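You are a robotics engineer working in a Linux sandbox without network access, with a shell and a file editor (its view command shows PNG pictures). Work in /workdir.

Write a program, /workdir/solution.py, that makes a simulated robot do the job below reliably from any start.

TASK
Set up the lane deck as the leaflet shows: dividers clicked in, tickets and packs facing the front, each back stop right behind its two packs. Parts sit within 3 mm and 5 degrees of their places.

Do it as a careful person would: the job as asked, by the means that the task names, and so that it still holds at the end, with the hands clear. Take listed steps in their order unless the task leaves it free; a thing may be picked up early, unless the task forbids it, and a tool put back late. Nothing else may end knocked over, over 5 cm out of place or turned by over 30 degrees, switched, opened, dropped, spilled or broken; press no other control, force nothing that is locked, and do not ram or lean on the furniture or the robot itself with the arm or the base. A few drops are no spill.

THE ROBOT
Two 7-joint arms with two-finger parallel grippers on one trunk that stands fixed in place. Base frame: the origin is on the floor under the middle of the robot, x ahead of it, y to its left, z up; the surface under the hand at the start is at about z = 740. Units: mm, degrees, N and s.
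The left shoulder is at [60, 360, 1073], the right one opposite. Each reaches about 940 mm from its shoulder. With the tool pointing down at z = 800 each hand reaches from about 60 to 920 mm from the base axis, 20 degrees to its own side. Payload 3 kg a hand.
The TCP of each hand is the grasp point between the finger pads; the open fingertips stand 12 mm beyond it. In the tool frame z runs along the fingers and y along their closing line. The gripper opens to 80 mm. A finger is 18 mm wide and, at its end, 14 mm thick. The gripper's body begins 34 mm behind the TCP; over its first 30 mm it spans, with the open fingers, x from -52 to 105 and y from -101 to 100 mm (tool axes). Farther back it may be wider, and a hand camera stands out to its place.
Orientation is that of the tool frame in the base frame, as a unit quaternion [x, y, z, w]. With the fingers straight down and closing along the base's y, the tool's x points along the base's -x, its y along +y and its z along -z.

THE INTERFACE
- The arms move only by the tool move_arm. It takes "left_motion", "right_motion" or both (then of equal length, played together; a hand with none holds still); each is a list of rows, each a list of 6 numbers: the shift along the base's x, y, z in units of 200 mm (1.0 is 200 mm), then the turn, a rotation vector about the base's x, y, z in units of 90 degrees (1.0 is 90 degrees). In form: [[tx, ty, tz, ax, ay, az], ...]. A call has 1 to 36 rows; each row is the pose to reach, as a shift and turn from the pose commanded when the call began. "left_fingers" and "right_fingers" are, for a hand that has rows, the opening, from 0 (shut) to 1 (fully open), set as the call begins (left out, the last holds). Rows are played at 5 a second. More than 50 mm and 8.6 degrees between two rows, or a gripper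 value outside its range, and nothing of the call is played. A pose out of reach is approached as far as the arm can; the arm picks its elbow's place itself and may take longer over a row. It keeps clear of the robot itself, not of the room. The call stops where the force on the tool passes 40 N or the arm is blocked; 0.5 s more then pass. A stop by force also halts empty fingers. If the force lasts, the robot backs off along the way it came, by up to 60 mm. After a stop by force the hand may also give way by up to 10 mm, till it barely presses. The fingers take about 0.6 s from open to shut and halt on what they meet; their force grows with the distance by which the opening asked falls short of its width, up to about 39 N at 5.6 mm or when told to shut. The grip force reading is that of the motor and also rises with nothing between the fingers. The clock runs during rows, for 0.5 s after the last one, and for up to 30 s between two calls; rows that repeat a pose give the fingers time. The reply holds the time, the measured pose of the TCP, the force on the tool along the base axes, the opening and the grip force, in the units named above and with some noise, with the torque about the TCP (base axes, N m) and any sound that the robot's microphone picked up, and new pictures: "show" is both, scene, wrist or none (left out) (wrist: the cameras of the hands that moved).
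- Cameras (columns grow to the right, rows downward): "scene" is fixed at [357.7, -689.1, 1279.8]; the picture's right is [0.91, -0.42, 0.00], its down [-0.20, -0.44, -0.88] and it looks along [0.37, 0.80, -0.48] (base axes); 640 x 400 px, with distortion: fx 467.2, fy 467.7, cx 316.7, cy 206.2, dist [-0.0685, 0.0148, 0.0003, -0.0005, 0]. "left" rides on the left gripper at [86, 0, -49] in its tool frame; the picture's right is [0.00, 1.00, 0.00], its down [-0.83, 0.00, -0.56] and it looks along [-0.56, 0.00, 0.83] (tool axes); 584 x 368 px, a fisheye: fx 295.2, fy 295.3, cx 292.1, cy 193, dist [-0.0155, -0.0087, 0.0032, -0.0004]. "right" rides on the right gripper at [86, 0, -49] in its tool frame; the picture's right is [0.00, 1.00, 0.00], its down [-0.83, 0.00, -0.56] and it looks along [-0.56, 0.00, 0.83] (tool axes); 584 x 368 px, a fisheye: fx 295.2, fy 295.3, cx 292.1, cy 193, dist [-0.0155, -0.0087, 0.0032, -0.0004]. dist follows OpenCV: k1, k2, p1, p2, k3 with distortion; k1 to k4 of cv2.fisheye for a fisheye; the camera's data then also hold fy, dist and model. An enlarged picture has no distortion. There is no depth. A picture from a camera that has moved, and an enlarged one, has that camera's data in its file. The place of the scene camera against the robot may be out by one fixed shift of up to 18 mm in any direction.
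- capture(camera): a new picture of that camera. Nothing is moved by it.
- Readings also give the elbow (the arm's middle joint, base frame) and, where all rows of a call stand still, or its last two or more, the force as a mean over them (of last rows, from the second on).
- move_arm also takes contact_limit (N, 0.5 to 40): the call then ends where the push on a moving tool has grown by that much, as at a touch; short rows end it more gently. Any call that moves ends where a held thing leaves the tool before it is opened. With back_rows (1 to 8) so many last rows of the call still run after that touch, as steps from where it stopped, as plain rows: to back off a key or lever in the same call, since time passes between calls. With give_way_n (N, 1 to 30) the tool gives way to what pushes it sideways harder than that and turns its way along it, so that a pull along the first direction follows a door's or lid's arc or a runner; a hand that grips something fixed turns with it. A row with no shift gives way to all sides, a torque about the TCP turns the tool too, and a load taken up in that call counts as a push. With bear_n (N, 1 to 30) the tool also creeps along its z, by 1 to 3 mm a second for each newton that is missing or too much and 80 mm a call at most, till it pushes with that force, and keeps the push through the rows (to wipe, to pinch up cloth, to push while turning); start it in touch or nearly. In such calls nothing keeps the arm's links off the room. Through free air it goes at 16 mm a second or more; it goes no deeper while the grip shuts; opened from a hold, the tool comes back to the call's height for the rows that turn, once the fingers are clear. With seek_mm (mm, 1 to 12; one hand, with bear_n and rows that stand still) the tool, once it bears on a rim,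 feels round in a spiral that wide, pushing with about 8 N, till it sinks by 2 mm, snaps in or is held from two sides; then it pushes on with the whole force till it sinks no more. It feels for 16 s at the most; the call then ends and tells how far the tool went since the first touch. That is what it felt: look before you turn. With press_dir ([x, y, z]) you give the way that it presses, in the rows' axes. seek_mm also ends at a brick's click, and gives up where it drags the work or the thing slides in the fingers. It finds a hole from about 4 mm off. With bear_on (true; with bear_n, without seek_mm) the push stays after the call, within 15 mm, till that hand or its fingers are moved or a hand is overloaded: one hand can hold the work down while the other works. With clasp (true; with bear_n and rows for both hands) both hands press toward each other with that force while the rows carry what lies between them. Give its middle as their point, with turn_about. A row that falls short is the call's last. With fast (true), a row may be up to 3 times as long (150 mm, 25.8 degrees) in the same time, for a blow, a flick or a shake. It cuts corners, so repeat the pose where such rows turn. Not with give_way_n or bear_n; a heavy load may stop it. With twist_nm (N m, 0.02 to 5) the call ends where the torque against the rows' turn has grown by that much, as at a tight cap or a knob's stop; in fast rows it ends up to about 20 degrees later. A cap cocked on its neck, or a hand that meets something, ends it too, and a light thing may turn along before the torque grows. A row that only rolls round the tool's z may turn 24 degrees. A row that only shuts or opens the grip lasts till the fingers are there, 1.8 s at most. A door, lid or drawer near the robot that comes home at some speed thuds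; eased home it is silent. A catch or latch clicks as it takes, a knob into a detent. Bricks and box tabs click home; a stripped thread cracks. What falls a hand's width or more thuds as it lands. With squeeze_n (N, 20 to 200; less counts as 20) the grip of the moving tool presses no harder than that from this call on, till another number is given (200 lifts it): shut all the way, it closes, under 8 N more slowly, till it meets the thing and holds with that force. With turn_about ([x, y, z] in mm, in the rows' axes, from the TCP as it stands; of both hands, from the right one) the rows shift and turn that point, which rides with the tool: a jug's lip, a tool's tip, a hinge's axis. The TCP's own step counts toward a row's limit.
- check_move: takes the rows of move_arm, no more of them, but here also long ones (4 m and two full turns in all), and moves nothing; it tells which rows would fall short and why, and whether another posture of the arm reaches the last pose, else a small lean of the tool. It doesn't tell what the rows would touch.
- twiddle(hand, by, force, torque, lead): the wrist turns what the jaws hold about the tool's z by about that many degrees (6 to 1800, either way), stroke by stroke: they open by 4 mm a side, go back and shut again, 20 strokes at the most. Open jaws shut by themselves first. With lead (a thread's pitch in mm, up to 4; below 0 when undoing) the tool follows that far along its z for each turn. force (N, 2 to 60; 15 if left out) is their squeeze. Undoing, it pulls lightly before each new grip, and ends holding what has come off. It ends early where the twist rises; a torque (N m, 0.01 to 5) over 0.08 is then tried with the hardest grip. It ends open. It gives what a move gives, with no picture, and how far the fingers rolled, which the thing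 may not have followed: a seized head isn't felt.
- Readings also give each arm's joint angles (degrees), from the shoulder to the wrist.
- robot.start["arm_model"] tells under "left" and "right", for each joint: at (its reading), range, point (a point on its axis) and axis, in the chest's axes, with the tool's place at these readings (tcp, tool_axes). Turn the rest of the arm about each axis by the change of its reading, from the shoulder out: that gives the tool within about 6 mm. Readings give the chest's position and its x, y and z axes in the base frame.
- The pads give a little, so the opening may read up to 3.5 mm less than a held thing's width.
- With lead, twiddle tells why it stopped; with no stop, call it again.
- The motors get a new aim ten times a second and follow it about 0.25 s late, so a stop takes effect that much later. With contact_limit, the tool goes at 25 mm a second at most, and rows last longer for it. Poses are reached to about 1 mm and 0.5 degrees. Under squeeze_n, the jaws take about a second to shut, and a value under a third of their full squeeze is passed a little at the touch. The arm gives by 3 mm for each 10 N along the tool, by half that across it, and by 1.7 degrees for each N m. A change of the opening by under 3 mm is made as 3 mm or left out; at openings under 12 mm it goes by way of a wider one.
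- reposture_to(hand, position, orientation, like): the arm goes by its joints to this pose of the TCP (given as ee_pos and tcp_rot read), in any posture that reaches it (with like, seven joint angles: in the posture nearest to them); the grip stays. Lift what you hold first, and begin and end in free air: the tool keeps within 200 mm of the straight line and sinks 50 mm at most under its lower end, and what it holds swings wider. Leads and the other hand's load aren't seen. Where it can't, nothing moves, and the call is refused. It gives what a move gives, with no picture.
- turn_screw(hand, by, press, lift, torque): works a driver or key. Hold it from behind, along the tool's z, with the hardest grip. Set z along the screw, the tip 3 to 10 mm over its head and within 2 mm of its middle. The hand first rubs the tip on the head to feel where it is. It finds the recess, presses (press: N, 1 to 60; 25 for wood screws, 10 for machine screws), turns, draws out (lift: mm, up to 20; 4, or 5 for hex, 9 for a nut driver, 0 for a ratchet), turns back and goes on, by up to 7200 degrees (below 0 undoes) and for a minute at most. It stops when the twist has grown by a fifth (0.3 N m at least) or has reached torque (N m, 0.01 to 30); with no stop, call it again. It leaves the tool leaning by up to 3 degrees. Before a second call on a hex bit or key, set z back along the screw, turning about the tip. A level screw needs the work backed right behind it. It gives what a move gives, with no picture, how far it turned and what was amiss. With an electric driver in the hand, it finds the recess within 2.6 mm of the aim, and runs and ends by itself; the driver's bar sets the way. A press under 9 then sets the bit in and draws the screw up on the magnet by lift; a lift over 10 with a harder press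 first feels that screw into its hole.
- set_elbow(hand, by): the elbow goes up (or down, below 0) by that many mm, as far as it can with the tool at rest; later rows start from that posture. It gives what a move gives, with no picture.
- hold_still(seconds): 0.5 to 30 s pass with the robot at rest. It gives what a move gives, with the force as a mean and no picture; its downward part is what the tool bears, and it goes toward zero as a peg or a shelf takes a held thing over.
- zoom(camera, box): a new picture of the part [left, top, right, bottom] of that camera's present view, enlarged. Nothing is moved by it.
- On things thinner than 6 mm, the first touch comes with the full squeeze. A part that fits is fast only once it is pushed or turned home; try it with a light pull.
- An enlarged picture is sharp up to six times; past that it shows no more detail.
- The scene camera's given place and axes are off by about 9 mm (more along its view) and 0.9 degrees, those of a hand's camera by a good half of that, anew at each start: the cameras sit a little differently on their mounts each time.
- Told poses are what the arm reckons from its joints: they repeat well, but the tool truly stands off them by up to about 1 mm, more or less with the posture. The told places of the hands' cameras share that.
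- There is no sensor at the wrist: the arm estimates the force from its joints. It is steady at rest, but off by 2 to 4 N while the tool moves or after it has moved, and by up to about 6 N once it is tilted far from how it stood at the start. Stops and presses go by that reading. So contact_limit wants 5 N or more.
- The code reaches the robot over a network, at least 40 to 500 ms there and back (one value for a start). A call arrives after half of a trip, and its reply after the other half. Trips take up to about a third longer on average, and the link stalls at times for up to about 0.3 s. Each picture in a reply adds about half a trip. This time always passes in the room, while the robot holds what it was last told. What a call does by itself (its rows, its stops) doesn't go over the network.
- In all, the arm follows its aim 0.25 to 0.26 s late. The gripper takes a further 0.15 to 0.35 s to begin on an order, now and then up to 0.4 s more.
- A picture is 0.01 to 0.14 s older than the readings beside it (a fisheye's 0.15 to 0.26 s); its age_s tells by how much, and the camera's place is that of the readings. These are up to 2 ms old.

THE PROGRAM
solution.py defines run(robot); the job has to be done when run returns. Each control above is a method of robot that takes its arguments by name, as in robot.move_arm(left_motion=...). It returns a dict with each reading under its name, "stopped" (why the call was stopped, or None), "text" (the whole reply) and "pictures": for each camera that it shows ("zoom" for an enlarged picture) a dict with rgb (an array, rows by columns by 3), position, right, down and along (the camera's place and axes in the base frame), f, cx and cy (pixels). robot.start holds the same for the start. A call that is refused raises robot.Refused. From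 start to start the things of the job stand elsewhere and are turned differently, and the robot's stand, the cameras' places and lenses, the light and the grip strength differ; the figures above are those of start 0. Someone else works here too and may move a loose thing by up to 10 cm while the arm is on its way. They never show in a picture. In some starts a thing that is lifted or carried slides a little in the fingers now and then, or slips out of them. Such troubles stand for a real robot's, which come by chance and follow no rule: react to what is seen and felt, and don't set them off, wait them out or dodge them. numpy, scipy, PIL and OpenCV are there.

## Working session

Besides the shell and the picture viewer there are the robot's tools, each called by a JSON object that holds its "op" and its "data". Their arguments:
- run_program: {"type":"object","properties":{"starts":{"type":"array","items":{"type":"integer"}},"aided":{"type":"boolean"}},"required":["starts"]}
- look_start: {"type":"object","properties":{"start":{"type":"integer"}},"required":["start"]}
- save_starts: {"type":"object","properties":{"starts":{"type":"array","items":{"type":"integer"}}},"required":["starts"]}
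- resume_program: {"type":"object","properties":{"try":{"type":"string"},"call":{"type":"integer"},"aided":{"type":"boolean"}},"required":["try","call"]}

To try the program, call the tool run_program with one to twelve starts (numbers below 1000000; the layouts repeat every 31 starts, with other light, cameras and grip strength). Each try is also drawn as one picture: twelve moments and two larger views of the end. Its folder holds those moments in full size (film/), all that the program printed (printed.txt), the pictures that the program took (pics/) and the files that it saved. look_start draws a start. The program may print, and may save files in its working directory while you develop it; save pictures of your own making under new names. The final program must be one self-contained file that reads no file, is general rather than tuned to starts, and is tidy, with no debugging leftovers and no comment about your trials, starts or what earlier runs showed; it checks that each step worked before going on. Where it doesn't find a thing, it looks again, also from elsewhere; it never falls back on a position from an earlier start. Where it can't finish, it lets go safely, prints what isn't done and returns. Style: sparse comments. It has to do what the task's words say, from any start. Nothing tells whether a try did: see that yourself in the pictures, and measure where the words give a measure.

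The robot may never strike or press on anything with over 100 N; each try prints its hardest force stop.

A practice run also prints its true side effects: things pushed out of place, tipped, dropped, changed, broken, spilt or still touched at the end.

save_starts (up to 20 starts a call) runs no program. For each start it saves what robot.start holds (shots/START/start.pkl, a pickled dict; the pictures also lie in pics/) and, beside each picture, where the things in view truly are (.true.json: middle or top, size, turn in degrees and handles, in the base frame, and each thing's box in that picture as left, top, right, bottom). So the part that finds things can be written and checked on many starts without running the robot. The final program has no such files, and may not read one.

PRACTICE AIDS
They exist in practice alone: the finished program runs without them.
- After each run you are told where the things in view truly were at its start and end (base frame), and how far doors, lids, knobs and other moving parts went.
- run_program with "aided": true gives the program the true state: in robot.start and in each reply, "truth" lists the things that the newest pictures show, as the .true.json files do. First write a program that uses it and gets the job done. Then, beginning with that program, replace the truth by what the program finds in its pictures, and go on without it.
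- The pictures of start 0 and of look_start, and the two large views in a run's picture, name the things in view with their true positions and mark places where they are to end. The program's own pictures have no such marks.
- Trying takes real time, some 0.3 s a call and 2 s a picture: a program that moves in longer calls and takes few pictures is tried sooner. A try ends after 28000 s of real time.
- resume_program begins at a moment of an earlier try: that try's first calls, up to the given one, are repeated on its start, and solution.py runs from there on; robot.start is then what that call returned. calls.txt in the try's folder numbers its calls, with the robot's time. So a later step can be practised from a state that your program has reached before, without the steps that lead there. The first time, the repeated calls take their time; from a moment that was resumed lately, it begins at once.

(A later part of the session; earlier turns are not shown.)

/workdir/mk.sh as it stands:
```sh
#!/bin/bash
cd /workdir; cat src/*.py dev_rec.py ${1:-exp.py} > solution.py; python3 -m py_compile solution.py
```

```bash
cd /workdir && sed -n 1,400p src/f_job.py
```

```text
# ---------------------------------------------------------------- the job

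# Yaw, slant and distance of the left hand's views; the right hand's are mirrored.
DECK_VIEWS = ((-90, 34, 290), (-135, 40, 300), (45, 34, 290), (0, 50, 260), (0, 15, 300))
ROUND_VIEWS = ((0, 18, 400), (-45, 42, 420), (-95, 36, 400))
CLOSE_VIEWS = ((40, 35, 300), (-15, 12, 300), (-20, 45, 300), (-80, 40, 300), (-140, 30, 300))
FRONT_VIEWS = ((-40, 42, 290),)
IN_HAND = (6.0, 0.35, 6.0, 0.35, 8.0, 0.25)
SETTLED = (2.0, 2.0, 1.5, 2.0, 2.0, 2.0)
HIGH, LOW = 68.0, 9.0
ROOM, VIEW_SLACK, PUSH_ROOM, LANE_PLAY = 20.0, 70.0, 23.0, 2.3


class Job:
    def __init__(self, robot):
        self.hands = left, right = Hand(robot, "left"), Hand(robot, "right")
        left.other, right.other = right, left
        self.robot, self.bench = robot, Bench(self.hands)
        self.shunned, self.tries, self.drawn = Counter(), Counter(), np.zeros(3)
        self.lost, self.unsure = [], set()

    # ---- getting about

    def route(self, hand, goal, opening):
        """Waypoints to a goal that keep clear of everything known, or None."""
        bench, other = self.bench, hand.other
        solids, arm = bench.solids() + KEEP_OUT + [TABLE], other.arm + [other.load.bulk] if other.held else other.arm

        def leeway(T):
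            posture = hand.posture(T)
            return np.array([bench.room(T, opening, solids, hand.held, ROOM),
                             bench.room(T, opening, arm, hand.held, ROOM + 15.0) - 15.0,
                             clearance(posture.forearm, arm + [bench.leaflet.solid], ROOM),
                             min(posture.margin, 0.0) + ROOM])

        def free(start, end, least=ROOM):
            poses = hand.path(start, end, 24.0)
            return all(np.all(leeway(T) > least - 1.5) for T in poses[::4] + poses)

        def exits(T, least):
            ways = [0 * Z] + [length * unit(way) for length in (40, 90, 150, 230) for way in (
                Z, -T[:3, 2], Z - X, -X, hand.sign * Y, hand.sign * Y + Z, hand.sign * Y - X)]
            clear = (shift(*way) @ T for way in ways if leeway(shift(*way) @ T).min() > ROOM - 1.5)
            return [U for U in clear if free(T, U, least)]

        start = hand.pose
        first, last = leeway(start) - [0, 3, 6, 8], leeway(goal) - [0, 3, 6, 8]
        if last[0] < 0.5 or last[1:3].min() < (-15.0 if other.held else 5.0):
            return None
        if min(first[0], last[0]) >= ROOM and free(start, goal):
            return [goal]
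        routes = [[a, b, goal] for a, b in product(exits(start, first), exits(goal, last))]
        routes.sort(key=lambda route: sum(np.linalg.norm((b - a)[:3, 3]) for a, b in zip([start] + route, route)))
        for a, b, _ in routes[:150] + routes[150::5]:
            if free(a, b):
                return [T for T, end in ((a, start), (b, goal)) if apart(T, end)[0] > 1.0] + [goal]
        return None

    def travel(self, hand, goal, opening=None, slack=5.0):
        if max(apart(hand.pose, goal)) < 0.8 and (opening is None or abs(opening - hand.gap) < 2.0):
            return
        if hand.wound:
            hand.unwind()
        width = max(hand.gap, opening or 0.0)
        route = self.route(hand, goal, width)
        if not route and not hand.other.held and goal is not hand.home:
            self.retire(hand.other)
            route = self.route(hand, goal, width)
        if not route:
            raise Trouble(f"the {hand.side} hand finds no free way")
        hand.move(*route, step=28.0 if hand.held else 42.0, opening=opening)
        if hand.reply["stopped"]:
            raise Trouble(f"the {hand.side} hand met something on its way", hand.pose[:3, 3])
        if max(apart(hand.pose, goal)) > slack:
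            near = hand.pose[:3, 3] if np.linalg.norm(hand.force) > 8.0 else None
            if near is None and not hand.other.held and goal is not hand.home:
                self.retire(hand.other)
            hand.unwind()
            raise Trouble(f"the {hand.side} hand did not get there", near)
        hand.lift_elbow()

    def retire(self, hand):
        if apart(hand.pose, hand.home)[0] > 20.0:
            self.travel(hand, hand.home)

    def nearer(self, point):
        """The empty hand that is nearer to a point."""
        return min(self.hands, key=lambda hand: (bool(hand.held), np.linalg.norm(hand.shoulder - point)))

    def face(self, hand, thing, busy=(), sides=(-1, 1)):
        """Takes a camera to where it sees a side of a thing well (-1: its front).

        busy: the other hand's tool poses to come.
        """
        busy = [solid for T in busy for solid in ((gripper(round(hand.other.gap)), T), hand.other.posture(T).forearm)]
        screens = self.bench.screens(thing) + busy
        solids = self.bench.solids() + KEEP_OUT + [TABLE]
        points = carry(thing.pose, thing.kind.shape.point[::3])
        stations = product((240, 310, 370, 460), range(0, 360, 15), (25, 45, 60))
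        rated = []
        for T in [hand.pose] + [hand.viewpoint(thing.middle, *station) for station in stations]:
            camera = T @ hand.mount
            sight = carry(inv(camera), thing.middle)
            aside = hand.sign * (T[1, 3] - thing.middle[1]) > 90.0 or not busy
            if aside and unit(sight)[2] > 0.95 and hand.posture(T).margin > 18.0:
                square = min(np.multiply(sides, unit(camera[:3, 3] - thing.middle) @ thing.pose[:3, 1]).max(), 0.7)
                shown = 1.0 - hidden(camera[:3, 3], points, screens).mean()
                cost = max(sight[2], 4 * sight[2] - 1140) / 1500 + np.dot(apart(hand.pose, T), (1 / 4000, 1 / 1500))
                cost += max(0.0, hand.spare(T) - 420.0) / 500
                rated.append((shown * (0.4 + square) - cost, T))
        for _, T in sorted(rated, key=lambda entry: -entry[0]):
            if self.bench.room(T, 80, solids) > 25.0 and self.bench.room(T, 80, busy, enough=50.0) > 45.0 \
                    and clearance(hand.posture(T).forearm, busy) > 25.0 and (not busy or self.route(hand, T, 80)):
                return self.travel(hand, T, 80, VIEW_SLACK)
        return self.retire(hand)

    # ---- looking

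    def tour(self, hand, target, stations, points=None):
        views = []
        for yaw, slant, distance in stations:
            T = hand.viewpoint(target, distance, yaw * hand.sign, slant)
            if not hand.held and hand.strain(T) < 3.0 and self.bench.room(T, 80, self.bench.solids() + KEEP_OUT) > 20.0:
                self.travel(hand, T, 80, VIEW_SLACK)
                views.append(hand.look(points))
        return views

    def begin(self, attempt):
        """Finds the deck and the leaflet, and works out how the cameras sit on their mounts."""
        bench, views = self.bench, []
        for hand in self.hands:
            if attempt == 0:
                views.append(View(self.robot.start["pictures"][hand.side], hand, [hand.solid]))
            else:
                self.retire(hand.other)
                views += self.tour(hand, (640, 150 * (attempt % 3) * hand.sign, 760), ROUND_VIEWS[:2])
        bench.find_leaflet(views)
        level = shift(640, 0, TABLE_Z + DECK_HEIGHT)
        deck, match = max((spot([view], level, RIMS, (180, 260), range(-21, 22, 3), rises=(-12, 0, 12))
                           for view in views), key=lambda entry: entry[1], default=(level, 0.0))
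        if match < 0.4:
            raise Trouble("the deck is not to be seen")
        bench.deck, views = at_height(deck, level[2, 3]), []
        for hand in self.hands:
            self.retire(hand.other)
            views += self.tour(hand, bench.deck[:3, 3], DECK_VIEWS,
                               carry(bench.deck, box((-95, 85), (-155, 155), (0,))))
        bench.deck = calibrate(views, bench.deck)
        self.survey()

    def survey(self, leaning=False):
        views = []
        for hand in self.hands:
            self.retire(hand.other)
            views += self.tour(hand, (690, self.bench.deck[1, 3] + 260 * hand.sign, 760), ROUND_VIEWS)
        self.bench.track_deck(views, spans=(0, 20, 120))
        if not self.bench.things:
            self.bench.find_leaflet(views)
        self.bench.take_stock(views, (360, -600), (1010, 620), leaning)

    def search(self, point):
        """Looks round a point from all sides, and over the whole bench if anything is still missing."""
        hand, point = self.nearer(point), np.r_[point[:2], TABLE_Z + 30]
        self.retire(hand.other)
        views = self.tour(hand, point, CLOSE_VIEWS)
        if len(views) > 1:
            if np.linalg.norm(point - self.bench.deck[:3, 3]) < 260.0:
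                self.bench.track_deck(views, spans=(0, 20, 120))
            self.bench.take_stock(views, point[:2] - 190, point[:2] + 190, leaning=True, border=32.0)
        if any(self.bench.missing(sample) for sample in SORTS):
            self.survey(leaning=True)

    def lose(self, thing):
        """Gives up a thing that does not show, unless searches keep finding it at this very spot."""
        if sum(np.linalg.norm(thing.middle - point) < 5.0 for point in self.lost) < 2:
            self.lost.append(thing.middle)
            self.bench.things.remove(thing)
            raise Trouble(f"the {thing} is not where it was", thing.middle)

    def examine(self, thing):
        """Makes sure of where a loose thing is and which way round; gives the view of it."""
        hand = self.nearer(thing.middle)
        self.face(hand, thing)
        view = hand.look(thing.corners(20))
        if not self.bench.confirm(thing, [view], NEAR, (6, 4, 2), SLIDES, fit_any_way):
            self.lose(thing)
        return view

    def inspect(self, hand, views, turned=False):
        """Measures how a thing sits in the hand."""
        screens = self.bench.screens()
        slips = [shift(x) for x in SLIDES[:5]] + [turn(y=angle) for angle in (-15, 15, -30, 30, -45, 45, -60, 60)]
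        guesses = [hand.held.moved(hand.pose @ slip @ hand.held.clamped().pose) for slip in slips + [shift(z=10)]]
        load, support = best_fit(fit_any_way if turned else fit, guesses, views, IN_HAND, (9, 6, 3, 1.5),
                                 screens, hand.pose)
        if support < 0.35:
            raise Trouble(f"the {load} does not show well in the hand")
        # A pack's outline is too rough to tell of a slight turn.
        if load.kind is PACK and apart(load.pose, guesses[0].pose)[1] < 3.5:
            level = guesses[0].moved(shift(*load.middle - guesses[0].middle) @ guesses[0].pose)
            load.pose = fit(level, views, (*IN_HAND[:3], 0.35, 0.35, 0.25), (3, 1.5), screens, hand.pose)[0].pose
        hand.held = load.moved(inv(hand.pose) @ load.pose)

    # ---- planning

    def landing(self, place):
        """Where a thing is let go; a rear pack is set down farther back, to leave room for a finger."""
        rear = place in STEPS[3]
        return place.moved(self.bench.deck @ shift(x=PUSH_ROOM * rear) @ place.pose)

    def place_cost(self, hand, grip, place):
        return min(self.bench.put_cost(hand, way, grip) for way in self.landing(place).ways())

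    def onward(self, hand, grip, place):
        """The penalty for what follows a grip, and the other hand's grip if the thing has to change hands."""
        cost = self.place_cost(hand, grip, place)
        if cost < np.inf:
            return cost, None
        if stands(place.kind, grip):
            return 10.0, None
        best = (40.0, None)
        for taking in GRIPS[place.kind]:
            cost = 12.0 + taking.cost + self.shunned[hand.other, taking]
            if cost < best[0] and taking.width < 30.0:
                cost += min(self.place_cost(hand.other, taking, place), 8.0 if stands(place.kind, taking) else 16.0)
                room = room_between(grip, taking) if cost < best[0] else 0.0
                if room > 3.0:
                    cost += (10.0 - room) / 2.0 + meeting(hand, grip, taking)[0]
                    best = min(best, (cost, taking), key=lambda entry: entry[0])
        return best

    def plan(self, thing, place=None):
        """The cheapest way to take a thing, for a place if one is given: penalty, hand and grip."""
        options = []
        for grip in GRIPS[thing.kind]:
            if (thing.pose @ grip.pose)[2, 2] < -0.65:
                T, taken = self.bench.reach_for(thing, grip)
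                taken.cost += 3.0 * min(self.shunned[thing.kind, grip.width], 5)
                options += [(hand.strain(T) + taken.cost + self.shunned[hand, grip], hand, grip, T, taken)
                            for hand in self.hands]
        best, tries = (np.inf, None, None), 0
        for least, hand, grip, T, taken in sorted(options, key=lambda entry: entry[0]):
            if least >= best[0] or tries > 24:
                break
            cost = self.bench.pick_cost(hand, thing, T, taken)[0] + self.shunned[hand, grip]
            if cost < best[0]:
                cost, tries = cost + (self.onward(hand, taken, place)[0] if place else 0.0), tries + 1
                best = min(best, (cost, hand, grip), key=lambda entry: entry[0])
        return best

    # ---- handling

    def take(self, hand, thing, grip):
        if not (hand.shut(20 if thing.kind is PACK else 200) and hand.grips(grip.width)):
            hand.open(grip.openings[1])
            return False
        hand.held, hand.width = thing.moved(inv(grip.pose)), grip.width
        return True

    def grasp(self, hand, thing, grip, side_view):
        bench = self.bench
        self.shunned[hand, grip] += 2
        T, taken = bench.reach_for(thing, grip)
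        self.travel(hand, T @ shift(z=-BACK_OFF), bench.pick_cost(hand, thing, T, taken)[1])
        view, supposed = hand.look(), thing.pose

        def unmoved(witness):
            before = witness.pose
            return bench.confirm(witness, [view], NEAR, (5, 3, 2), SLIDES) and apart(before, witness.pose)[0] < 5.0

        # A plate seen edge on is hard to make out; the rack that it stands in is not.
        if thing in bench.racked() and unmoved(bench.rack) or unmoved(thing):
            bench.confirm(thing, [view, side_view], NEAR, (4, 2))
        elif thing.pose is supposed:
            self.lose(thing)
        T, taken = bench.reach_for(thing, grip)
        if hand.creep(T @ shift(z=-BACK_OFF + 15), T) > 3.5 or not self.take(hand, thing, taken):
            self.shunned[thing.kind, grip.width] += 1
            hand.move(T @ shift(z=-BACK_OFF), step=12.0)
            raise Trouble(f"the {hand.side} hand missed the {thing}", thing.middle)
        bench.things.remove(thing)

    def pick(self, thing, place):
        view = self.examine(thing)
        _, hand, grip = self.plan(thing, place)
        if hand and self.shunned[thing.kind, grip.width] % 3 == 2 and not thing.upright:
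            self.shunned[thing.kind, grip.width] += 1
            hand = None
        if not hand:
            self.tries[place] += 2
            thing.checked = False
            self.drag(thing)
            raise Trouble(f"the {thing} first had to be drawn clear", thing.middle)
        self.grasp(hand, thing, grip, view)
        hand.move(shift(z=15) @ hand.pose, step=5.0)
        hand.move(shift(z=30) @ hand.pose, step=12.0)
        return hand

    def touches(self, thing):
        """Tool poses that set the shut fingertips on a thing, on its middle if there is room: penalty, hand, pose."""
        around, found = self.bench.surroundings(thing)[1], []
        for x, z in ((0, 0), (0, 14), (0, -14), (18, 0), (-18, 0)):
            point = carry(thing.pose, thing.kind.shape.middle + [x, 0, z])
            for pitch, yaw in product((0, 20, -20), range(0, 360, 20)) if len(found) < 8 else ():
                T = shift(*point) @ tool((0, 0, 0), yaw, pitch) @ shift(z=-TIP)
                while clearance((gripper(0), T), [thing.solid], 1.0) < -0.75:
                    T = shift(z=1.5) @ T
                if min(self.bench.room(shift(z=z) @ T, 0, around) for z in (0, 30, BACK_OFF)) > 3.0:
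                    strains = [(hand.strain(T, shift(z=BACK_OFF) @ T), hand) for hand in self.hands]
                    found += [(strain + abs(pitch) / 11 + np.hypot(x, z) / 7, hand, T)
                              for strain, hand in strains if strain < np.inf]
        return sorted(found, key=lambda entry: entry[0])

    def drag_plan(self, thing):
        """How to draw a thing to where it can be gripped: a hand, its pose on the thing's top, and the shift."""
        bench, touches = self.bench, self.touches(thing)
        around, start = bench.surroundings(thing)[1], thing.pose
        downhill = start[:3, 1] * start[2, 1]
        options = []
        for way, supported in list(bench.slides(thing)):
            for cost, hand, T in touches:
                if cost + hand.strain(shift(*way) @ T) < 10.0 \
                        and min(bench.room(shift(*way * share) @ T, 0, around) for share in (1.0, 0.7, 0.35)) > 3.0:
                    thing.pose = shift(*way) @ start
                    cost += min(self.plan(thing)[0], 60.0) + np.linalg.norm(way) / 40.0 if supported else 40.0
                    thing.pose = start
                    cost += 10.0 * self.shunned[tuple(way.round())] - 30.0 * unit(way) @ downhill
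                    options.append((cost, hand, T, way))
                    break
        return min(options, key=lambda entry: entry[0], default=None)

    def drag(self, thing):
        """Presses the shut fingertips on a thing and draws it along."""
        slotted = thing.upright and thing.kind is not PACK and lowest(thing.bulk) > TABLE_Z + 3.0
        plan = not slotted and self.drag_plan(thing)
        if not plan:
            raise Trouble(f"no hand can get at the {thing}", thing.middle)
        _, hand, T, way = plan
        self.shunned[tuple(way.round())] += 1
        self.travel(hand, shift(z=BACK_OFF) @ T, 0)
        if hand.creep(shift(z=20) @ T, shift(z=-5) @ T, limit=6.0) < 12.0:
            start = shift(z=-2) @ hand.pose
            hand.move(start, shift(*way) @ start, step=5.0)
            thing.pose = shift(*way) @ thing.pose
        hand.move(shift(z=BACK_OFF) @ hand.pose, step=12.0)

    def rack_way(self):
        """How to slide the rack: nearer while parts in it are out of reach, and back once none is."""
        bench, parts = self.bench, self.bench.racked()
        hand = self.nearer(bench.rack.middle)
        solids = [(DECK, bench.deck), bench.leaflet.solid]
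        solids += [thing.bulk for thing in bench.things if thing not in parts]

        def spare(way):
            return min(max(hand.spare(shift(*way) @ part.pose @ grip.pose)
                           for grip in GRIPS[part.kind] if grip.cost < 1.5) for part in parts)

        def free(way):
            return all(clearance((RACK.shape, shift(*way * share) @ bench.rack.pose), solids) > 6.0
                       for share in (0.5, 1))

        if np.linalg.norm(self.drawn) > 12.0:
            shares = (1.0, 0.8, 0.6) if len(parts) == 1 else (1.0,)
            return next((way for way in np.outer(shares, -self.drawn) if spare(way) > 14.0 and free(way)), None)
        if spare(np.zeros(3)) > 14.0:
            return None
        toward = heading(hand.shoulder - bench.rack.middle)
        ways = [carry(turn(z=toward + angle), (length, 0, 0))
                for length in range(20, 121, 10) for angle in (0, -25, 25, -50, 50)]
        return max(filter(free, ways), key=lambda way: min(spare(way), 25.0), default=None)

    def slide_rack(self, way):
        """Slides the rack over the table, holding it by the nearest part that stands in it."""
        bench, hand = self.bench, self.nearer(self.bench.rack.middle)
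        thing = min(bench.racked(), key=lambda part: np.linalg.norm(part.middle - hand.shoulder))
        view = self.examine(thing)
        cost, grip = min(((bench.pick_cost(hand, thing, thing.pose @ grip.pose, grip)[0]
                           + hand.strain(shift(*way) @ thing.pose @ grip.pose), grip)
                          for grip in GRIPS[thing.kind] if grip.cost < 3.0), key=lambda entry: entry[0])
        if cost == np.inf:
            raise Trouble("the rack is out of reach", thing.middle)
        self.grasp(hand, thing, grip, view)
        start = hand.pose
        hand.creep(shift(*way) @ start, limit=10.0)
        way = (hand.pose - start)[:3, 3] * [1, 1, 0]
        bench.move_rack(shift(*way) @ bench.rack.pose)
        self.drawn = self.drawn + way
        self.let_go(hand)
        bench.track_rack([hand.look()])

    def let_go(self, hand):
        """Opens and backs off; a plate in a slot is kept upright between the fingers as they leave it."""
        thing, start = hand.load, hand.pose
        self.bench.things.append(thing)
        if thing.kind in (FENCE, STOP) and thing.upright and hand.width < 10.0:
            hand.held = None
            hand.play([start] * 5, opening=hand.width + 3.2, squeeze_n=200)
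            hand.move(start @ shift(z=-25), step=5.0)
```

```bash
cd /workdir && sed -n 401,800p src/f_job.py
```

```text
        else:
            hand.open(hand.grip.release)
            hand.move(start @ shift(z=-25), step=12.0)
        hand.move(start @ shift(z=-BACK_OFF), step=12.0)
        return thing

    def hand_over(self, giver, taking):
        """Gives the hand that holds the thing afterwards: the giver's, if the grip turns out not to allow this."""
        taker, giving = giver.other, giver.grip
        solids = self.bench.solids() + KEEP_OUT + [TABLE]
        self.shunned[taker, taking] += 1
        for rise in range(0, 170, 20):
            pose = shift(z=rise) @ meeting(giver, giving, taking)[1]
            if min(self.bench.room(pose @ giving.pose, 80, solids, giver.held),
                   self.bench.room(pose @ taking.pose, 80, solids)) > 25.0:
                break
        self.travel(giver, pose @ giving.pose)
        self.travel(taker, pose @ taking.pose @ shift(z=-100), taking.openings[1])
        self.inspect(giver, [giver.look(), taker.look()], turned=True)
        if max(apart(giver.grip.pose, giving.pose)) > 15.0 or room_between(giver.grip, taking) < 1.0:
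            return giver
        T = giver.load.pose @ taking.pose
        if taker.creep(T @ shift(z=-65), T) > 3.0 or not self.take(taker, giver.held, taking):
            taker.move(T @ shift(z=-100), step=15.0)
            raise Trouble(f"the {taker.side} hand missed the {giver.held}")
        giver.open(giving.release + 6)
        giver.move(giver.pose @ shift(z=-100), step=15.0)
        return taker

    def put_down(self, hand, place=None):
        """Sets what a hand holds on a free part of the table, upright if the grip allows."""
        bench, grip, load = self.bench, hand.grip, hand.load
        turns = [turn(x=sign * roll) for roll in (0, 180, *load.kind.rests) for sign in (1, -1)]
        turns += [turn(y=90), turn(y=-90)]
        rest = turns[0] if stands(load.kind, grip) else min(turns, key=lambda T: (T @ grip.pose)[2, 2])
        sites = [load.moved(shift(x, y) @ turn(z=yaw) @ rest).lowered(TABLE_Z)
                 for x, y, yaw in product(range(440, 700, 40), range(-360, 361, 40), range(0, 360, 45))]
        sites.sort(key=lambda site: np.linalg.norm(site.middle - load.middle) / 200
                   + hand.strain(site.pose @ grip.pose))
        best, tries = (np.inf, None), 0
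        for site in sites:
            T = site.pose @ grip.pose
            if hand.strain(T) < 2.0 and clearance(site.bulk, bench.solids(), 50.0) > 45.0 \
                    and bench.room(T, grip.release + 10, bench.solids()) > 10.0:
                cost, tries = self.plan(site, place)[0] if place else 0.0, tries + 1
                best = min(best, (min(cost, 99.0), site), key=lambda entry: entry[0])
                if cost < 5.0 or tries > 15:
                    break
        if not best[1]:
            raise Trouble(f"there is no room to put the {load} down")
        T = best[1].pose @ grip.pose
        self.travel(hand, shift(z=45) @ T)
        hand.creep(shift(z=-4) @ T, limit=6.0)
        thing = self.let_go(hand)
        thing.pose = best[1].pose

    def gauge(self, hand, turned=False):
        """Measures the deck and the held thing together, with both hands' cameras."""
        load = hand.load
        below = load.moved(at_height(load.pose, self.bench.deck[2, 3]))
        views = [hand.look(), hand.other.look(np.vstack([load.corners(12), below.corners(35)]))]
        self.bench.track_deck(views, [load.solid])
        self.inspect(hand, views, turned)

    def aim(self, hand, place, height):
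        """The tool pose that holds a thing so high above the deck's floor, over its place."""
        way = min(self.landing(place).ways(), key=lambda way: self.bench.put_cost(hand, way, hand.grip))
        return at_height(way.pose, self.bench.deck[2, 3] + height) @ hand.grip.pose

    def height(self, hand):
        return hand.load.pose[2, 3] - self.bench.deck[2, 3]

    def insert(self, hand, place):
        """Brings the held thing to its place; gives False if its grip turns out not to allow that."""
        aim, hand.snapped = partial(self.aim, hand, place), False
        for looks_left in (3, 2, 1, 0):
            self.travel(hand, aim(HIGH))
            settled = hand.held.sure or not looks_left
            if settled:
                self.face(hand.other, hand.held.moved(aim(LOW + 15) @ hand.held.pose),
                          [aim(z) for z in (place.pose[2, 3], LOW, HIGH)])
            else:
                self.face(hand.other, hand.load, [hand.pose], sides=(-1,))
            self.gauge(hand, turned=True)
            if self.place_cost(hand, hand.grip, place) == np.inf:
                return False
            if settled and apart(hand.pose, aim(HIGH))[1] < 90.0:
                break
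        self.travel(hand, aim(HIGH))
        if (self.into_lane if place.kind is PACK else self.into_slot)(hand, place):
            return True
        hand.move(shift(z=HIGH - self.height(hand)) @ hand.pose, step=10.0)
        raise Trouble(f"the {place} does not go into its place", self.bench.target(place).middle)

    def into_lane(self, hand, place):
        """Lowers a pack between its dividers; where it lands on one, it tries again a little to the side."""
        above = DIVIDER.height - 4.0
        for side in (0.0, -2.0, 2.0, -3.5, 3.5):
            aside = shift(*side * self.bench.deck[:3, 1])
            hand.creep(*(aside @ self.aim(hand, place, z) for z in (above, -2.0)), limit=6.0)
            if self.height(hand) < 4.0:
                return True
            hand.move(shift(z=above - self.height(hand)) @ hand.pose, step=5.0)
            self.gauge(hand)
            if max(apart(hand.pose, self.aim(hand, place, above))) > 20.0:
                break
        return False

    def into_slot(self, hand, place):
        """Lines a plate up just above its slot and lowers it; where it lands on the rim, it feels for the slot."""
        aim, seat = partial(self.aim, hand, place), place.pose[2, 3]
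        if hand.creep(aim(HIGH - 10), aim(LOW)) > 3.0:
            return False
        for spiral in (3, 3, 5):
            for _ in range(3):
                self.gauge(hand)
                distance, angle = apart(hand.pose, aim(LOW))
                if distance > 25.0 or angle > 20.0:
                    return False
                hand.move(aim(LOW), step=5.0)
                if distance < 1.5 and angle < 1.0:
                    break
            hand.creep(aim(LOW - 3), aim(seat - 1.0))
            if self.height(hand) > seat + 3.0:
                hand.play([hand.pose] * 2, bear_n=8, seek_mm=spiral, press_dir=[0, 0, -1])
            if self.height(hand) < seat + 5.5:
                return True
            hand.move(shift(z=LOW - self.height(hand)) @ hand.pose, step=5.0)
        return False

    def click(self, hand):
        """Pushes straight down, harder and harder, until a catch is heard to take; then eases off."""
        sunk = 0.0
        while not hand.snapped and np.linalg.norm(hand.force) < 36.0 and sunk < 28.0:
            step = 3.0 if hand.force[2] < 12.0 else 2.0 if hand.force[2] < 24.0 else 1.2
            if hand.play([shift(z=-step) @ hand.pose] * 2):
                return
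            sunk += step
        if sunk > 3.0:
            hand.play([shift(z=sunk - 3.0) @ hand.pose] * 2)

    def deliver(self, hand, place):
        for _ in range(6):
            cost, taking = self.onward(hand, hand.grip, place)
            if taking:
                hand = self.hand_over(hand, taking)
            elif cost >= 10.0 or self.bench.blocked(self.landing(place)):
                break
            elif self.insert(hand, place):
                if place.kind is DIVIDER:
                    self.click(hand)
                thing = self.let_go(hand)
                thing.fast = place.kind is DIVIDER and hand.snapped
                return self.check(hand, thing, place)
        self.put_down(hand, place)

    def check(self, hand, thing, place):
        """Looks at a thing that was just handled, and notes if it sits in its place."""
        bench = self.bench
        views = [hand.look(), hand.other.look(thing.corners(35))]
        bench.track_deck(views)
        if not bench.confirm(thing, views, SETTLED, (4, 2.5, 1.5), (0,), fit if thing.sure else fit_any_way):
            self.lose(thing)
        self.tries[place] += 1
        thing.checked = True
        self.accept(thing, place)

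    def review(self, thing, place):
        """Takes a close look at a thing that was found about in its place."""
        hand = self.nearer(thing.middle)
        T = hand.viewpoint(thing.middle, 250, -40 * hand.sign, 35)
        self.travel(hand, T, 80, VIEW_SLACK)
        self.face(hand.other, thing, [T], sides=(-1, 1) if thing.sure else (-1,))
        self.check(hand, thing, place)

    def audit(self):
        """Looks over the whole deck; what no longer sits in its place will get a close look."""
        bench, views = self.bench, []
        for hand in self.hands:
            self.retire(hand.other)
            views += self.tour(hand, carry(bench.deck, (-35, 0, 25)), FRONT_VIEWS,
                               carry(bench.deck, box((-80, 65), (-140, 140), (0, 70))))
        bench.track_deck(views)
        for thing in bench.things:
            if thing.place and not thing.fast:
                seen = bench.match(thing, views, SETTLED, (5, 3, 1.5))
                if not seen or np.abs(bench.offset(seen, thing.place)[0]).max() > 3.2:
                    self.tries[thing.place] += 2
                    thing.place, thing.checked = None, False

    def accept(self, thing, place):
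        """Notes a thing as seated if it is; one that has been corrected twice is given the whole tolerance.

        A plate that is down at its depth can only be in its slot, which then gives its place.
        """
        bench = self.bench
        (x, y, z), angle = bench.offset(thing, place)
        if thing.kind is PACK:
            if abs(z) < 3.5 and thing.pose[2, 2] > np.cos(np.radians(4.0)):
                thing.pose = at_height(thing.stood().pose, bench.deck[2, 3])
                miss = np.hypot(x, min(abs(y), LANE_PLAY))
                close = miss < 2.9 if self.tries[place] > 2 else miss < 2.6 and x < 1.6
                thing.place = place if close and abs(y) < 5.0 and angle < 4.0 else None
        elif np.hypot(x, y) < 4.5 and abs(z) < 2.5 + thing.fast and angle < 4.0 + (self.tries[place] > 2):
            if thing.fast or thing.kind is not DIVIDER:
                thing.place, thing.pose, thing.fast = place, bench.target(place).pose, thing.kind is not STOP

    def poke(self, thing, place, poses, opening):
        """Brings the better placed hand, empty, above the first of its choice of tool poses."""
        bench = self.bench
        solids = bench.solids(thing) + KEEP_OUT
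        options = [(hand.strain(T, shift(z=BACK_OFF) @ T) + apart(hand.pose, T)[0] / 200, hand, T)
                   for hand, T in product(self.hands, poses) if bench.room(T, opening, solids) > 0.5]
        cost, hand, T = min(options, key=lambda entry: entry[0], default=(np.inf, None, None))
        if cost == np.inf:
            self.tries[place] += 2
            thing.checked = False
            raise Trouble(f"no hand can get at the {thing}", thing.middle)
        self.travel(hand, shift(z=BACK_OFF) @ T, opening)
        self.face(hand.other, thing, [T, hand.pose])
        return hand, T

    def press(self, thing, place):
        """Clicks in a divider that stands in its groove."""
        top = self.bench.target(place).pose @ shift(z=DIVIDER.height + TIP)
        hand, T = self.poke(thing, place, [top @ tool((0, 0, 0), yaw) for yaw in (90, -90)], 0)
        hand.snapped = False
        hand.creep(shift(z=20) @ T, shift(z=-2) @ T)
        if hand.pose[2, 3] - T[2, 3] < 6.0:
            self.click(hand)
        # One that takes the hardest push twice without a sound had clicked already.
        thing.fast = hand.snapped or self.tries[place] > 1 and hand.pose[2, 3] - T[2, 3] < 3.0
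        hand.move(shift(z=BACK_OFF) @ T, step=15.0)
        self.check(hand, thing, place)

    def push(self, thing, place):
        """Pushes a pack forward to its place with the sides of the fingers."""
        bench = self.bench
        end = place.pose[:3, 3] + [PACK.bulk.corners[:, 1].max() + 9.0, 0.0, 26.0]
        touch = end + bench.offset(thing, place)[0] * [1.0, 0.7, 0.0]
        hand, T = self.poke(thing, place, [bench.deck @ tool(touch + 7.0 * X, 0.0)], 22)
        if hand.creep(shift(z=35) @ T, T) < 3.0:
            hand.creep(bench.deck @ tool(touch, 0.0), bench.deck @ tool(end, 0.0), limit=9.0)
            thing.pose = bench.deck @ shift(*(carry(inv(bench.deck), hand.pose[:3, 3]) - end) * X) @ place.pose
        back = shift(*5.0 * bench.deck[:3, 0]) @ hand.pose
        hand.move(back, at_height(back, T[2, 3] + BACK_OFF), step=12.0)
        self.check(hand, thing, place)

    def square(self, thing, place):
        """Straightens the two packs of a lane by clamping them together; a stop behind them has to come out first."""
        bench = self.bench
        *pair, (stop, _) = [(bench.about(home), home) for home in lane(place)]
        if stop:
            self.put_down(self.pick(stop, None))
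            return
        middle = (np.mean(PACK_X), place.pose[1, 3], PACK.height - 9.0)
        hand, T = self.poke(thing, place, [bench.deck @ tool(middle, yaw) for yaw in (90, -90)], 80)
        if hand.creep(shift(z=30) @ T, T) < 3.0 and hand.shut(20):
            for pack, home in pair:
                pack.pose = bench.target(home).pose
        hand.open(68)
        hand.move(shift(z=BACK_OFF) @ T, step=12.0)
        for pack, home in pair:
            self.check(hand, pack, home)

    # ---- the whole

    def remedy(self, thing, place):
        """The action that settles a thing which is nearly in its place; None if it has to be picked up."""
        (x, y, z), angle = self.bench.offset(thing, place)
        low, high = (-11.0, 50.0) if place.kind is PACK else (-5.0, 5.0)
        if self.tries[place] > 9 and np.linalg.norm((x, y, z)) < 8.0 and angle < 15.0:
            return self.give_up
        if angle > 15.0 or abs(y) > 5.0 or abs(z) > 4.0 or not low < x < high:
            return None
        if place.kind is DIVIDER and abs(x) < 3.0 and angle < 4.0:
            return self.press
        if not thing.checked:
            return self.review
        if place.kind is not PACK:
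            return None
        front, rear, stop = map(self.bench.about, lane(place))
        if front and rear and (stop or thing is front or x < 1.6):
            return self.square
        return self.push if x > 0.0 else None

    def give_up(self, thing, place):
        thing.place = place
        self.unsure.add(place)

    def advance(self, places):
        """Does one more thing towards filling the open places of a step."""
        bench = self.bench
        for hand in self.hands:
            if hand.held:
                fitting = [place for place in places if place.sort == hand.held.sort]
                self.shunned[hand] += 1
                return self.deliver(hand, fitting[0]) if fitting and self.shunned[hand] % 3 else self.put_down(hand)
        for thing in bench.things:
            homes = [place for place in PLACES if place.sort == thing.sort]
            if bench.astray(thing, map(self.landing, places)) and not set(homes) & set(places) \
                    and min(np.linalg.norm(bench.offset(thing, home)[0]) for home in homes) > 10.0:
                return self.put_down(self.pick(thing, None))
        for place in places:
            loose = [thing for thing in bench.stock(place) if not thing.place]
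            thing = min(loose, key=lambda thing: np.linalg.norm(bench.offset(thing, place)[0]), default=None)
            remedy = thing and self.remedy(thing, place)
            if remedy:
                return remedy(thing, place)
        if any(thing.kind is places[0].kind for thing in bench.racked()):
            way = self.rack_way()
            if way is not None:
                return self.slide_rack(way)
        thing, place = self.choose(places)
        return self.deliver(self.pick(thing, place), place)

    def choose(self, places):
        """The easiest thing to place next.

        Strays on the deck go first, then lying things; stops are taken from the far end of the rack.
        """
        options = []
        for number, place in enumerate(places[:1] if places[0].kind in (DIVIDER, STOP) else places):
            for thing in self.bench.stock(place):
                if not thing.place:
                    urge = 200.0 * self.bench.astray(thing, [self.landing(place)]) + 25.0 * (not thing.upright) \
                        + 0.1 * thing.middle[0] * (thing.kind is STOP)
                    options.append((min(self.plan(thing, place)[0], 99.0) + 0.5 * number - urge, thing, place))
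        if not options:
            raise Trouble(f"the {places[0]} is not to be found", self.bench.deck[:3, 3])
        return min(options, key=lambda entry: entry[0])[1:]

    def open_places(self, step):
        return [place for place in step if not self.bench.seated(place)]

    def work(self):
        """Goes through the steps; those with loose parts count as done only after a look over the whole deck."""
        doubt, setbacks, most, audited = None, 0, 0, 2
        while setbacks < 22:
            setbacks += 1
            try:
                if not self.bench.things:
                    self.begin(setbacks - 1)
                if doubt is not None:
                    point, doubt = doubt, None
                    self.search(point)
                done = list(takewhile(lambda step: not self.open_places(step), STEPS))
                if len(done) > audited:
                    audited = len(done)
                    self.audit()
                elif len(done) < len(STEPS):
                    self.advance(self.open_places(STEPS[len(done)]))
                else:
                    return
            except (Trouble, self.robot.Refused) as trouble:
                print(trouble)
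                doubt = getattr(trouble, "near", None) if doubt is None else doubt
            seated = sum(map(self.bench.seated, PLACES))
            if seated > most:
                most, setbacks, self.shunned = seated, 0, Counter()

    def finish(self):
        """Sets down what is still held and takes the hands clear; each hand gets a second chance."""
        for hand in self.hands * 2:
            try:
                if hand.held:
                    self.put_down(hand)
                self.retire(hand)
            except (Trouble, self.robot.Refused) as trouble:
                print(trouble)


def run(robot):
    job = Job(robot)
    try:
        job.work()
    finally:
        job.finish()
        left = [str(place) for place in PLACES if not job.bench.seated(place) or place in job.unsure]
        print("Not in place: " + ", ".join(left) if left else "The lane deck is set up.")
```

```bash
cd /workdir && cat dry.py dev_rec.py exp_drop.py ed.py; ./mk.sh; (time python3 dry.py 1 2 2>&1 | tail -20)
```

```text
# dry run of the motion logic with perfect sight
from t10 import *
import off,traceback
class Dry(FR):
    def __init__(s,st):
        s.start=st; s.state={k:v for k,v in st.items() if k!='pictures'}; s.state.update(stopped=None,time_s=0.); s.job=None; s.notes=[]; s.calls=0
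    def move_arm(s,**k):
        s.calls+=1
        for h in s.job.hands:
            rows=k.get(h.side+'_motion')
            if not rows: continue
            assert 1<=len(rows)<=36
            if k.get(h.side+'_fingers') is not None:
                g=80*k[h.side+'_fingers']; s.state[h.side+'_finger_gap']=g if g>0 else s.width
            prev=h.pose; gap=round(s.state[h.side+'_finger_gap'])
            for r in rows:
                T=turn(*np.array(r[3:])*90)@h.pose; T[:3,3]=h.pose[:3,3]+200*np.array(r[:3])
                d,a=apart(prev,T)
                if d>50 or a>8.6: raise s.Refused(f'row {d:.0f} {a:.1f}')
                prev=T; p=h.posture(T)
                if p.margin<-6: s.notes.append(('margin',round(p.spare),round(p.swivel),round(p.bend),round(p.roll),*STACK))
                if d>0.1:
                    c=clearance((gripper(gap),T),h.other.arm,20)
                    if c<3: s.notes.append(('hands',round(c),*STACK))
                    c=clearance((gripper(gap),T),s.job.bench.solids()+KEEP_OUT,5)
                    if c<-1 and not {'grasp','let_go','push','press','slide_rack'}&set(STACK): s.notes.append(('touch',round(c),*STACK))
                    if h.held:
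                        c=clearance((h.held.kind.bulk,T@h.held.pose),[x for x in s.job.bench.solids() if x[0] not in(DECK,RACK.shape)]+KEEP_OUT,5)
                        if c<-2.5 and 'slide_rack' not in STACK: s.notes.append(('load',round(c),*STACK))
            s.state['time_s']+=0.7+0.2*len(rows)
            s.state[h.side+'_ee_pos']=T[:3,3]; s.state[h.side+'_tcp_rot']=Rotation.from_matrix(T[:3,:3]).as_quat()
            F=p.forearm[1]; s.state[h.side+'_elbow']=carry(F,[0,0,400])
        return dict(s.state)
STACK=[]; LOG=[]
def wrap_(name):
    f=getattr(Job,name)
    def g(self,*a,**k):
        STACK.append(name)
        if name in('hand_over','put_down','slide_rack','retire','press','search') and (name!='retire' or apart(a[0].pose,a[0].home)[0]>20): LOG.append(name[0].upper() if name!='search' else '?')
        try: return f(self,*a,**k)
        finally: STACK.pop()
    setattr(Job,name,g)
for n in 'grasp let_go push press hand_over put_down slide_rack insert face travel retire search pick'.split(): wrap_(n)
Hand.look=lambda s,p=None:None
Bench.confirm=lambda s,*a:True
Bench.match=lambda s,t,*a:t
Bench.track_deck=lambda s,*a,**k:None
Job.inspect=lambda s,*a,**k:None
Job.click=lambda s,h:setattr(h,'snapped',True)
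_take=Job.take
def take(s,h,t,g): s.robot.width=g.width; r=_take(s,h,t,g); s.robot.width=0; return r
Job.take=take
def begin(s,a):
    for h in s.hands:
        s.retire(h.other); s.tour(h,s.bench.deck[:3,3],DECK_VIEWS)
def survey(s,leaning=False):
    for h in s.hands:
        s.retire(h.other); s.tour(h,(690,s.bench.deck[1,3]+260*h.sign,760),ROUND_VIEWS)
Job.begin=begin; Job.survey=survey; Bench.take_stock=lambda s,*a,**k:None
_T=Trouble.__init__
def _ti(s,text,near=None):
    _T(s,text,near)
    f=sys._getframe(1); L=f.f_locals
    if 'goal' in L:
        h=L['hand']; b=L['self'].bench; so=b.solids()+KEEP_OUT+[TABLE]
        d=lambda T:(T[:3,3].round(),T[:3,2].round(2),round(b.room(T,L['width'],so,h.held)),round(b.room(T,L['width'],h.other.arm,h.held)),round(clearance(h.posture(T).forearm,h.other.arm+[b.leaflet.solid])),round(h.posture(T).margin))
        print('  ',STACK,str(h.held),L['width'],'start',*d(h.pose),'goal',*d(L['goal']),'other',h.other.pose[:3,3].round())
Trouble.__init__=_ti
def make(n):
    job,m=setup(n); r=Dry(job.robot.start); r.job=job; job.robot=r; r.width=0
    for h in job.hands: h.robot=r
    return job
def go(n,job):
    r=job.robot; t0=time.time(); LOG.clear()
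    try: job.work(); job.finish()
    except Exception: traceback.print_exc()
    print(n,'seated',sum(map(job.bench.seated,PLACES)),''.join(LOG),f"sim {r.state['time_s']:.0f} calls {r.calls} cpu {time.time()-t0:.0f}",list({x[:1]+x[-2:]:x for x in r.notes}.values())[:4],flush=True)
if __name__=='__main__':
    for n in map(int,sys.argv[1:]) if sys.argv[1:] else range(31): go(n,make(n))


import pickle as _pk, time as _tm, traceback as _tb
np.set_printoptions(suppress=True, linewidth=190, precision=1)
REC=[]; STACK=[]; J=[None]; CALLS=[0]; STATES={}
_TR=open('trace.txt','w')
def _p(*a): print('  '*len(STACK)+' '.join(str(x) for x in a),file=_TR,flush=True)
_print=print
def print(*a,**k):
    if not k: _print('!!',*a,file=_TR,flush=True)
    _print(*a,**k)
def _ser(t): return (t.kind.name,t.colour,t.pose.copy(),PLACES.index(t.place) if t.place else None,t.fast,t.odds) if t else None
def _state():
    b=J[0].bench
    return dict(deck=None if b.deck is None else b.deck.copy(),rack=_ser(b.rack),leaflet=_ser(b.leaflet),things=[_ser(t) for t in b.things],held=[_ser(h.held) for h in J[0].hands],skew=[h.skew.copy() for h in J[0].hands],drawn=J[0].drawn)
_look=Hand.look
def _rlook(self,points=None):
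    v=_look(self,points); v.n=len(REC)
    pic=dict(v.picture); pic['rgb']=cv2.imencode('.png',pic['rgb'])[1]
    REC.append(dict(tag='/'.join(STACK),side=self.side,pic=pic,poses=[(h.pose.copy(),h.gap) for h in (self,self.other)],state=_state(),truth=TRUTH[0]))
    return v
Hand.look=_rlook
def _fmt(x):
    if isinstance(x,Hand): return x.side
    if isinstance(x,Thing): return f'<{x} {x.middle} h{heading(x.pose[:,0]):.0f} u{x.pose[2,2]:.2f}>'
    if isinstance(x,Grip): return f'grip(w{x.width} at{x.pose[:3,3]} in{x.pose[:3,2]})'
    if isinstance(x,np.ndarray): return str(x if x.ndim==1 else x[:3,3])
    if isinstance(x,(list,tuple)) and x and isinstance(x[0],View): return 'views'+str([getattr(v,'n',-1) for v in x])
    if isinstance(x,View): return ''
    return str(x)[:40] if not isinstance(x,list) else ''
def _wrap(cls,name,show=True,after=None,before=None):
    f=getattr(cls,name)
    def g(self,*a,**k):
        if show: _p(name,*map(_fmt,a),f't={max(h.reply["time_s"] for h in J[0].hands):.0f}')
        memo=before(self,*a,**k) if before else None
        STACK.append(name)
        try:
            r=f(self,*a,**k)
            if after: after(self,r,memo,*a,**k)
            return r
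        finally: STACK.pop()
    setattr(cls,name,g)
TRUTH=[None]
def _terr(t,h=None):
    c=[x for x in TRUTH[0] or [] if t.kind.name.split()[-1] in x['name']]
    if not c: return ''
    x=min(c,key=lambda x:np.linalg.norm(x['centre']-t.middle))
    return f"ERR {t.middle-x['centre']} y{(heading(t.pose[:,0])-90*(t.kind is DIVIDER)-x['yaw']+90)%180-90:.1f} tilt{x['tilt']}"
def _d(A,B): T=inv(A)@B; return np.r_[T[:3,3],rotvec(T)]
_fit=fit; LAST=[0]
def fit(*a,**k):
    r=_fit(*a,**k); LAST[0]=r[1]; return r
_bf=best_fit; BF=[0]
def best_fit(*a,**k):
    r=_bf(*a,**k); BF[0]=r[1]; return r
_reg=register
def register(views,*a,**k):
    r=_reg(views,*a,**k); LAST.append(round(r[1],2)); return r
for n in 'begin pick slide_rack hand_over put_down insert press push search grasp audit review'.split(): _wrap(Job,n)
def _stock(s,r,m,*a,**k):
    for t in s.things:
        if not t.place: _p(_fmt(t))
    _p('rack',_fmt(s.rack),'missing',[str(x) for x in SORTS if s.missing(x)],'seated',sum(bool(t.place) for t in s.things))
_wrap(Bench,'take_stock',after=_stock)
_wrap(Job,'survey'); _wrap(Job,'examine',False); _wrap(Job,'gauge',False)
_wrap(Job,'click',False,lambda s,r,m,h:_p('click',h.snapped))
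_wrap(Job,'check',False,lambda s,r,m,h,t,p:_p('CHECK',t,*np.round(np.r_[s.bench.offset(t,p)],1),'seated' if t.place else 'NOT SEATED'))
_wrap(Job,'inspect',False,lambda s,r,m,h,v,*a,**k:_p('inspect',_fmt(v),_d(m,h.held.pose),round(BF[0],2),_terr(h.load,h)),lambda s,h,*a,**k:h.held.pose.copy())
_wrap(Bench,'confirm',False,lambda s,r,m,t,v,*a,**k:(not r or 'take_stock' not in STACK) and _p('confirm',t,_fmt(v),r,_d(m,t.pose),round(BF[0],2),_terr(t)),lambda s,t,*a,**k:t.pose.copy())
_wrap(Bench,'track_deck',False,lambda s,r,m,v,*a,**k:_p('deck',_d(m,s.deck)[[0,1,5]],LAST[-1],[round(float(np.linalg.norm(x.nudge[:3])),1) for x in v]),lambda s,*a,**k:s.deck.copy())
_wrap(Bench,'match',False,lambda s,r,m,t,v,*a,**k:STACK[-2:-1] in(['audit'],['slide_rack']) and _p('match',t,_fmt(v),round(BF[0],2),r and (np.round(np.r_[s.offset(r,t.place)],1) if t.place else _d(t.pose,r.pose))))
_play=Hand.play
def _rplay(self,poses,opening=None,**o):
    try: return _play(self,poses,opening,**o)
    finally:
        r=self.reply
        if r['stopped'] or r.get('heard') or ('press' in STACK and 'click' in STACK) or (apart(self.pose,poses[-1])[0]>2.5 and 'click' not in STACK and 'let_go' not in STACK):
            _p('~',self.side,(r['stopped'] or '')[:70],r.get('heard',''),'short',round(apart(self.pose,poses[-1])[0],1),'F',r[self.side+'_contact_force'],'gap',self.gap,*[v[:110] for k,v in r.items() if 'out of reach' in k])
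Hand.play=_rplay
_wrap(Hand,'unwind'); _wrap(Hand,'lift_elbow',False,lambda s,r,m:abs(m[2])>15 and (abs(m[2])>45 or abs(s.joints[2])>20) and _p('elbow',s.side,m[:3],s.joints[:3]),lambda s:s.joints)
_init=Job.__init__
class _Rob:
    def __init__(s,r): s._r=r
    def __getattr__(s,n):
        f=getattr(s._r,n)
        if n in('capture','zoom','move_arm'):
            def g(**k):
                r=f(**k)
                if r.get('truth') and n!='move_arm': TRUTH[0]=r['truth']
                return r
            return g
        return f
def _rinit(self,robot): _init(self,_Rob(robot)); J[0]=self
Job.__init__=_rinit
_run=run
def run(robot):
    t0=_tm.time()
    try: (globals().get('dev') or _run)(robot)
    except Exception: print(_tb.format_exc())
    _pk.dump(REC,open('rec.pkl','wb'))
    print('real',round(_tm.time()-t0),'sim',max(h.reply['time_s'] for h in J[0].hands),'looks',len(REC))
import random as _rnd, zlib as _zl
_DROP=dict(rng=None,left=None,done=Counter())
DROP_P={'divider':0.15,'price fence':0.25,'pack':0.2,'back stop':0.3}
_pick0=Job.pick
def _dpick(self,thing,place):
    if _DROP['rng'] is None: _DROP['rng']=_rnd.Random(_zl.crc32(self.robot.start['pictures']['left']['rgb'].tobytes())+DROP_SEED)
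    rng=_DROP['rng']; _DROP['left']=None
    hand=_pick0(self,thing,place)
    if place and not _DROP["done"][place] and rng.random()<DROP_P[place.kind.name]:
        _DROP['done'][place]+=1
        _DROP['left']=rng.uniform(0.0,1.15)*np.linalg.norm((self.landing(place).middle-hand.load.middle)[:2])
        _DROP['goal']=self.landing(place).middle
    return hand
Job.pick=_dpick
_play1=Hand.play
def _dplay(self,poses,opening=None,**o):
    if _DROP['left'] is not None and self.held and 'insert' in STACK:
        far=[np.linalg.norm((carry(T@self.held.pose,self.held.kind.shape.middle)-_DROP['goal'])[:2]) for T in poses]
        k=next((i for i,d in enumerate(far) if d<max(_DROP['left'],12)),None)
        if k is not None:
            _DROP['left']=None
            if k>0: _play1(self,poses[:k],opening,**o)
            _p('DROP',_fmt(self.load))
            held,self.held=self.held,None
            _play1(self,poses[k:k+3],opening=self.width+14,squeeze_n=200)
            _play1(self,[self.pose]*4,opening=0); self.held=held
            return _play1(self,[self.pose])
    return _play1(self,poses,opening,**o)
Hand.play=_dplay
DROP_SEED=0
A,SH,V,S,H,G,B,J=['/workdir/src/'+x+'.py' for x in 'a_core b1_shapes b2_view b3_search c_hand d_grips e_bench f_job'.split()]
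def sub(f,a,b):
    s=open(f).read(); assert s.count(a)==1,(f,a,s.count(a)); open(f,'w').write(s.replace(a,b))
def between(f,a,b,new):
    s=open(f).read(); assert s.count(a)==1,(f,a); i=s.index(a); j=s.index(b,i) if b else len(s); open(f,'w').write(s[:i]+new+s[j:])
1 seated 16 RRRRRRRRRRRR sim 740 calls 266 cpu 63 []
2 seated 16 RHRSRRRRRRRRRSRRRR sim 820 calls 297 cpu 82 []
real	2m28.631s
user	2m27.738s
sys	0m0.190s
```

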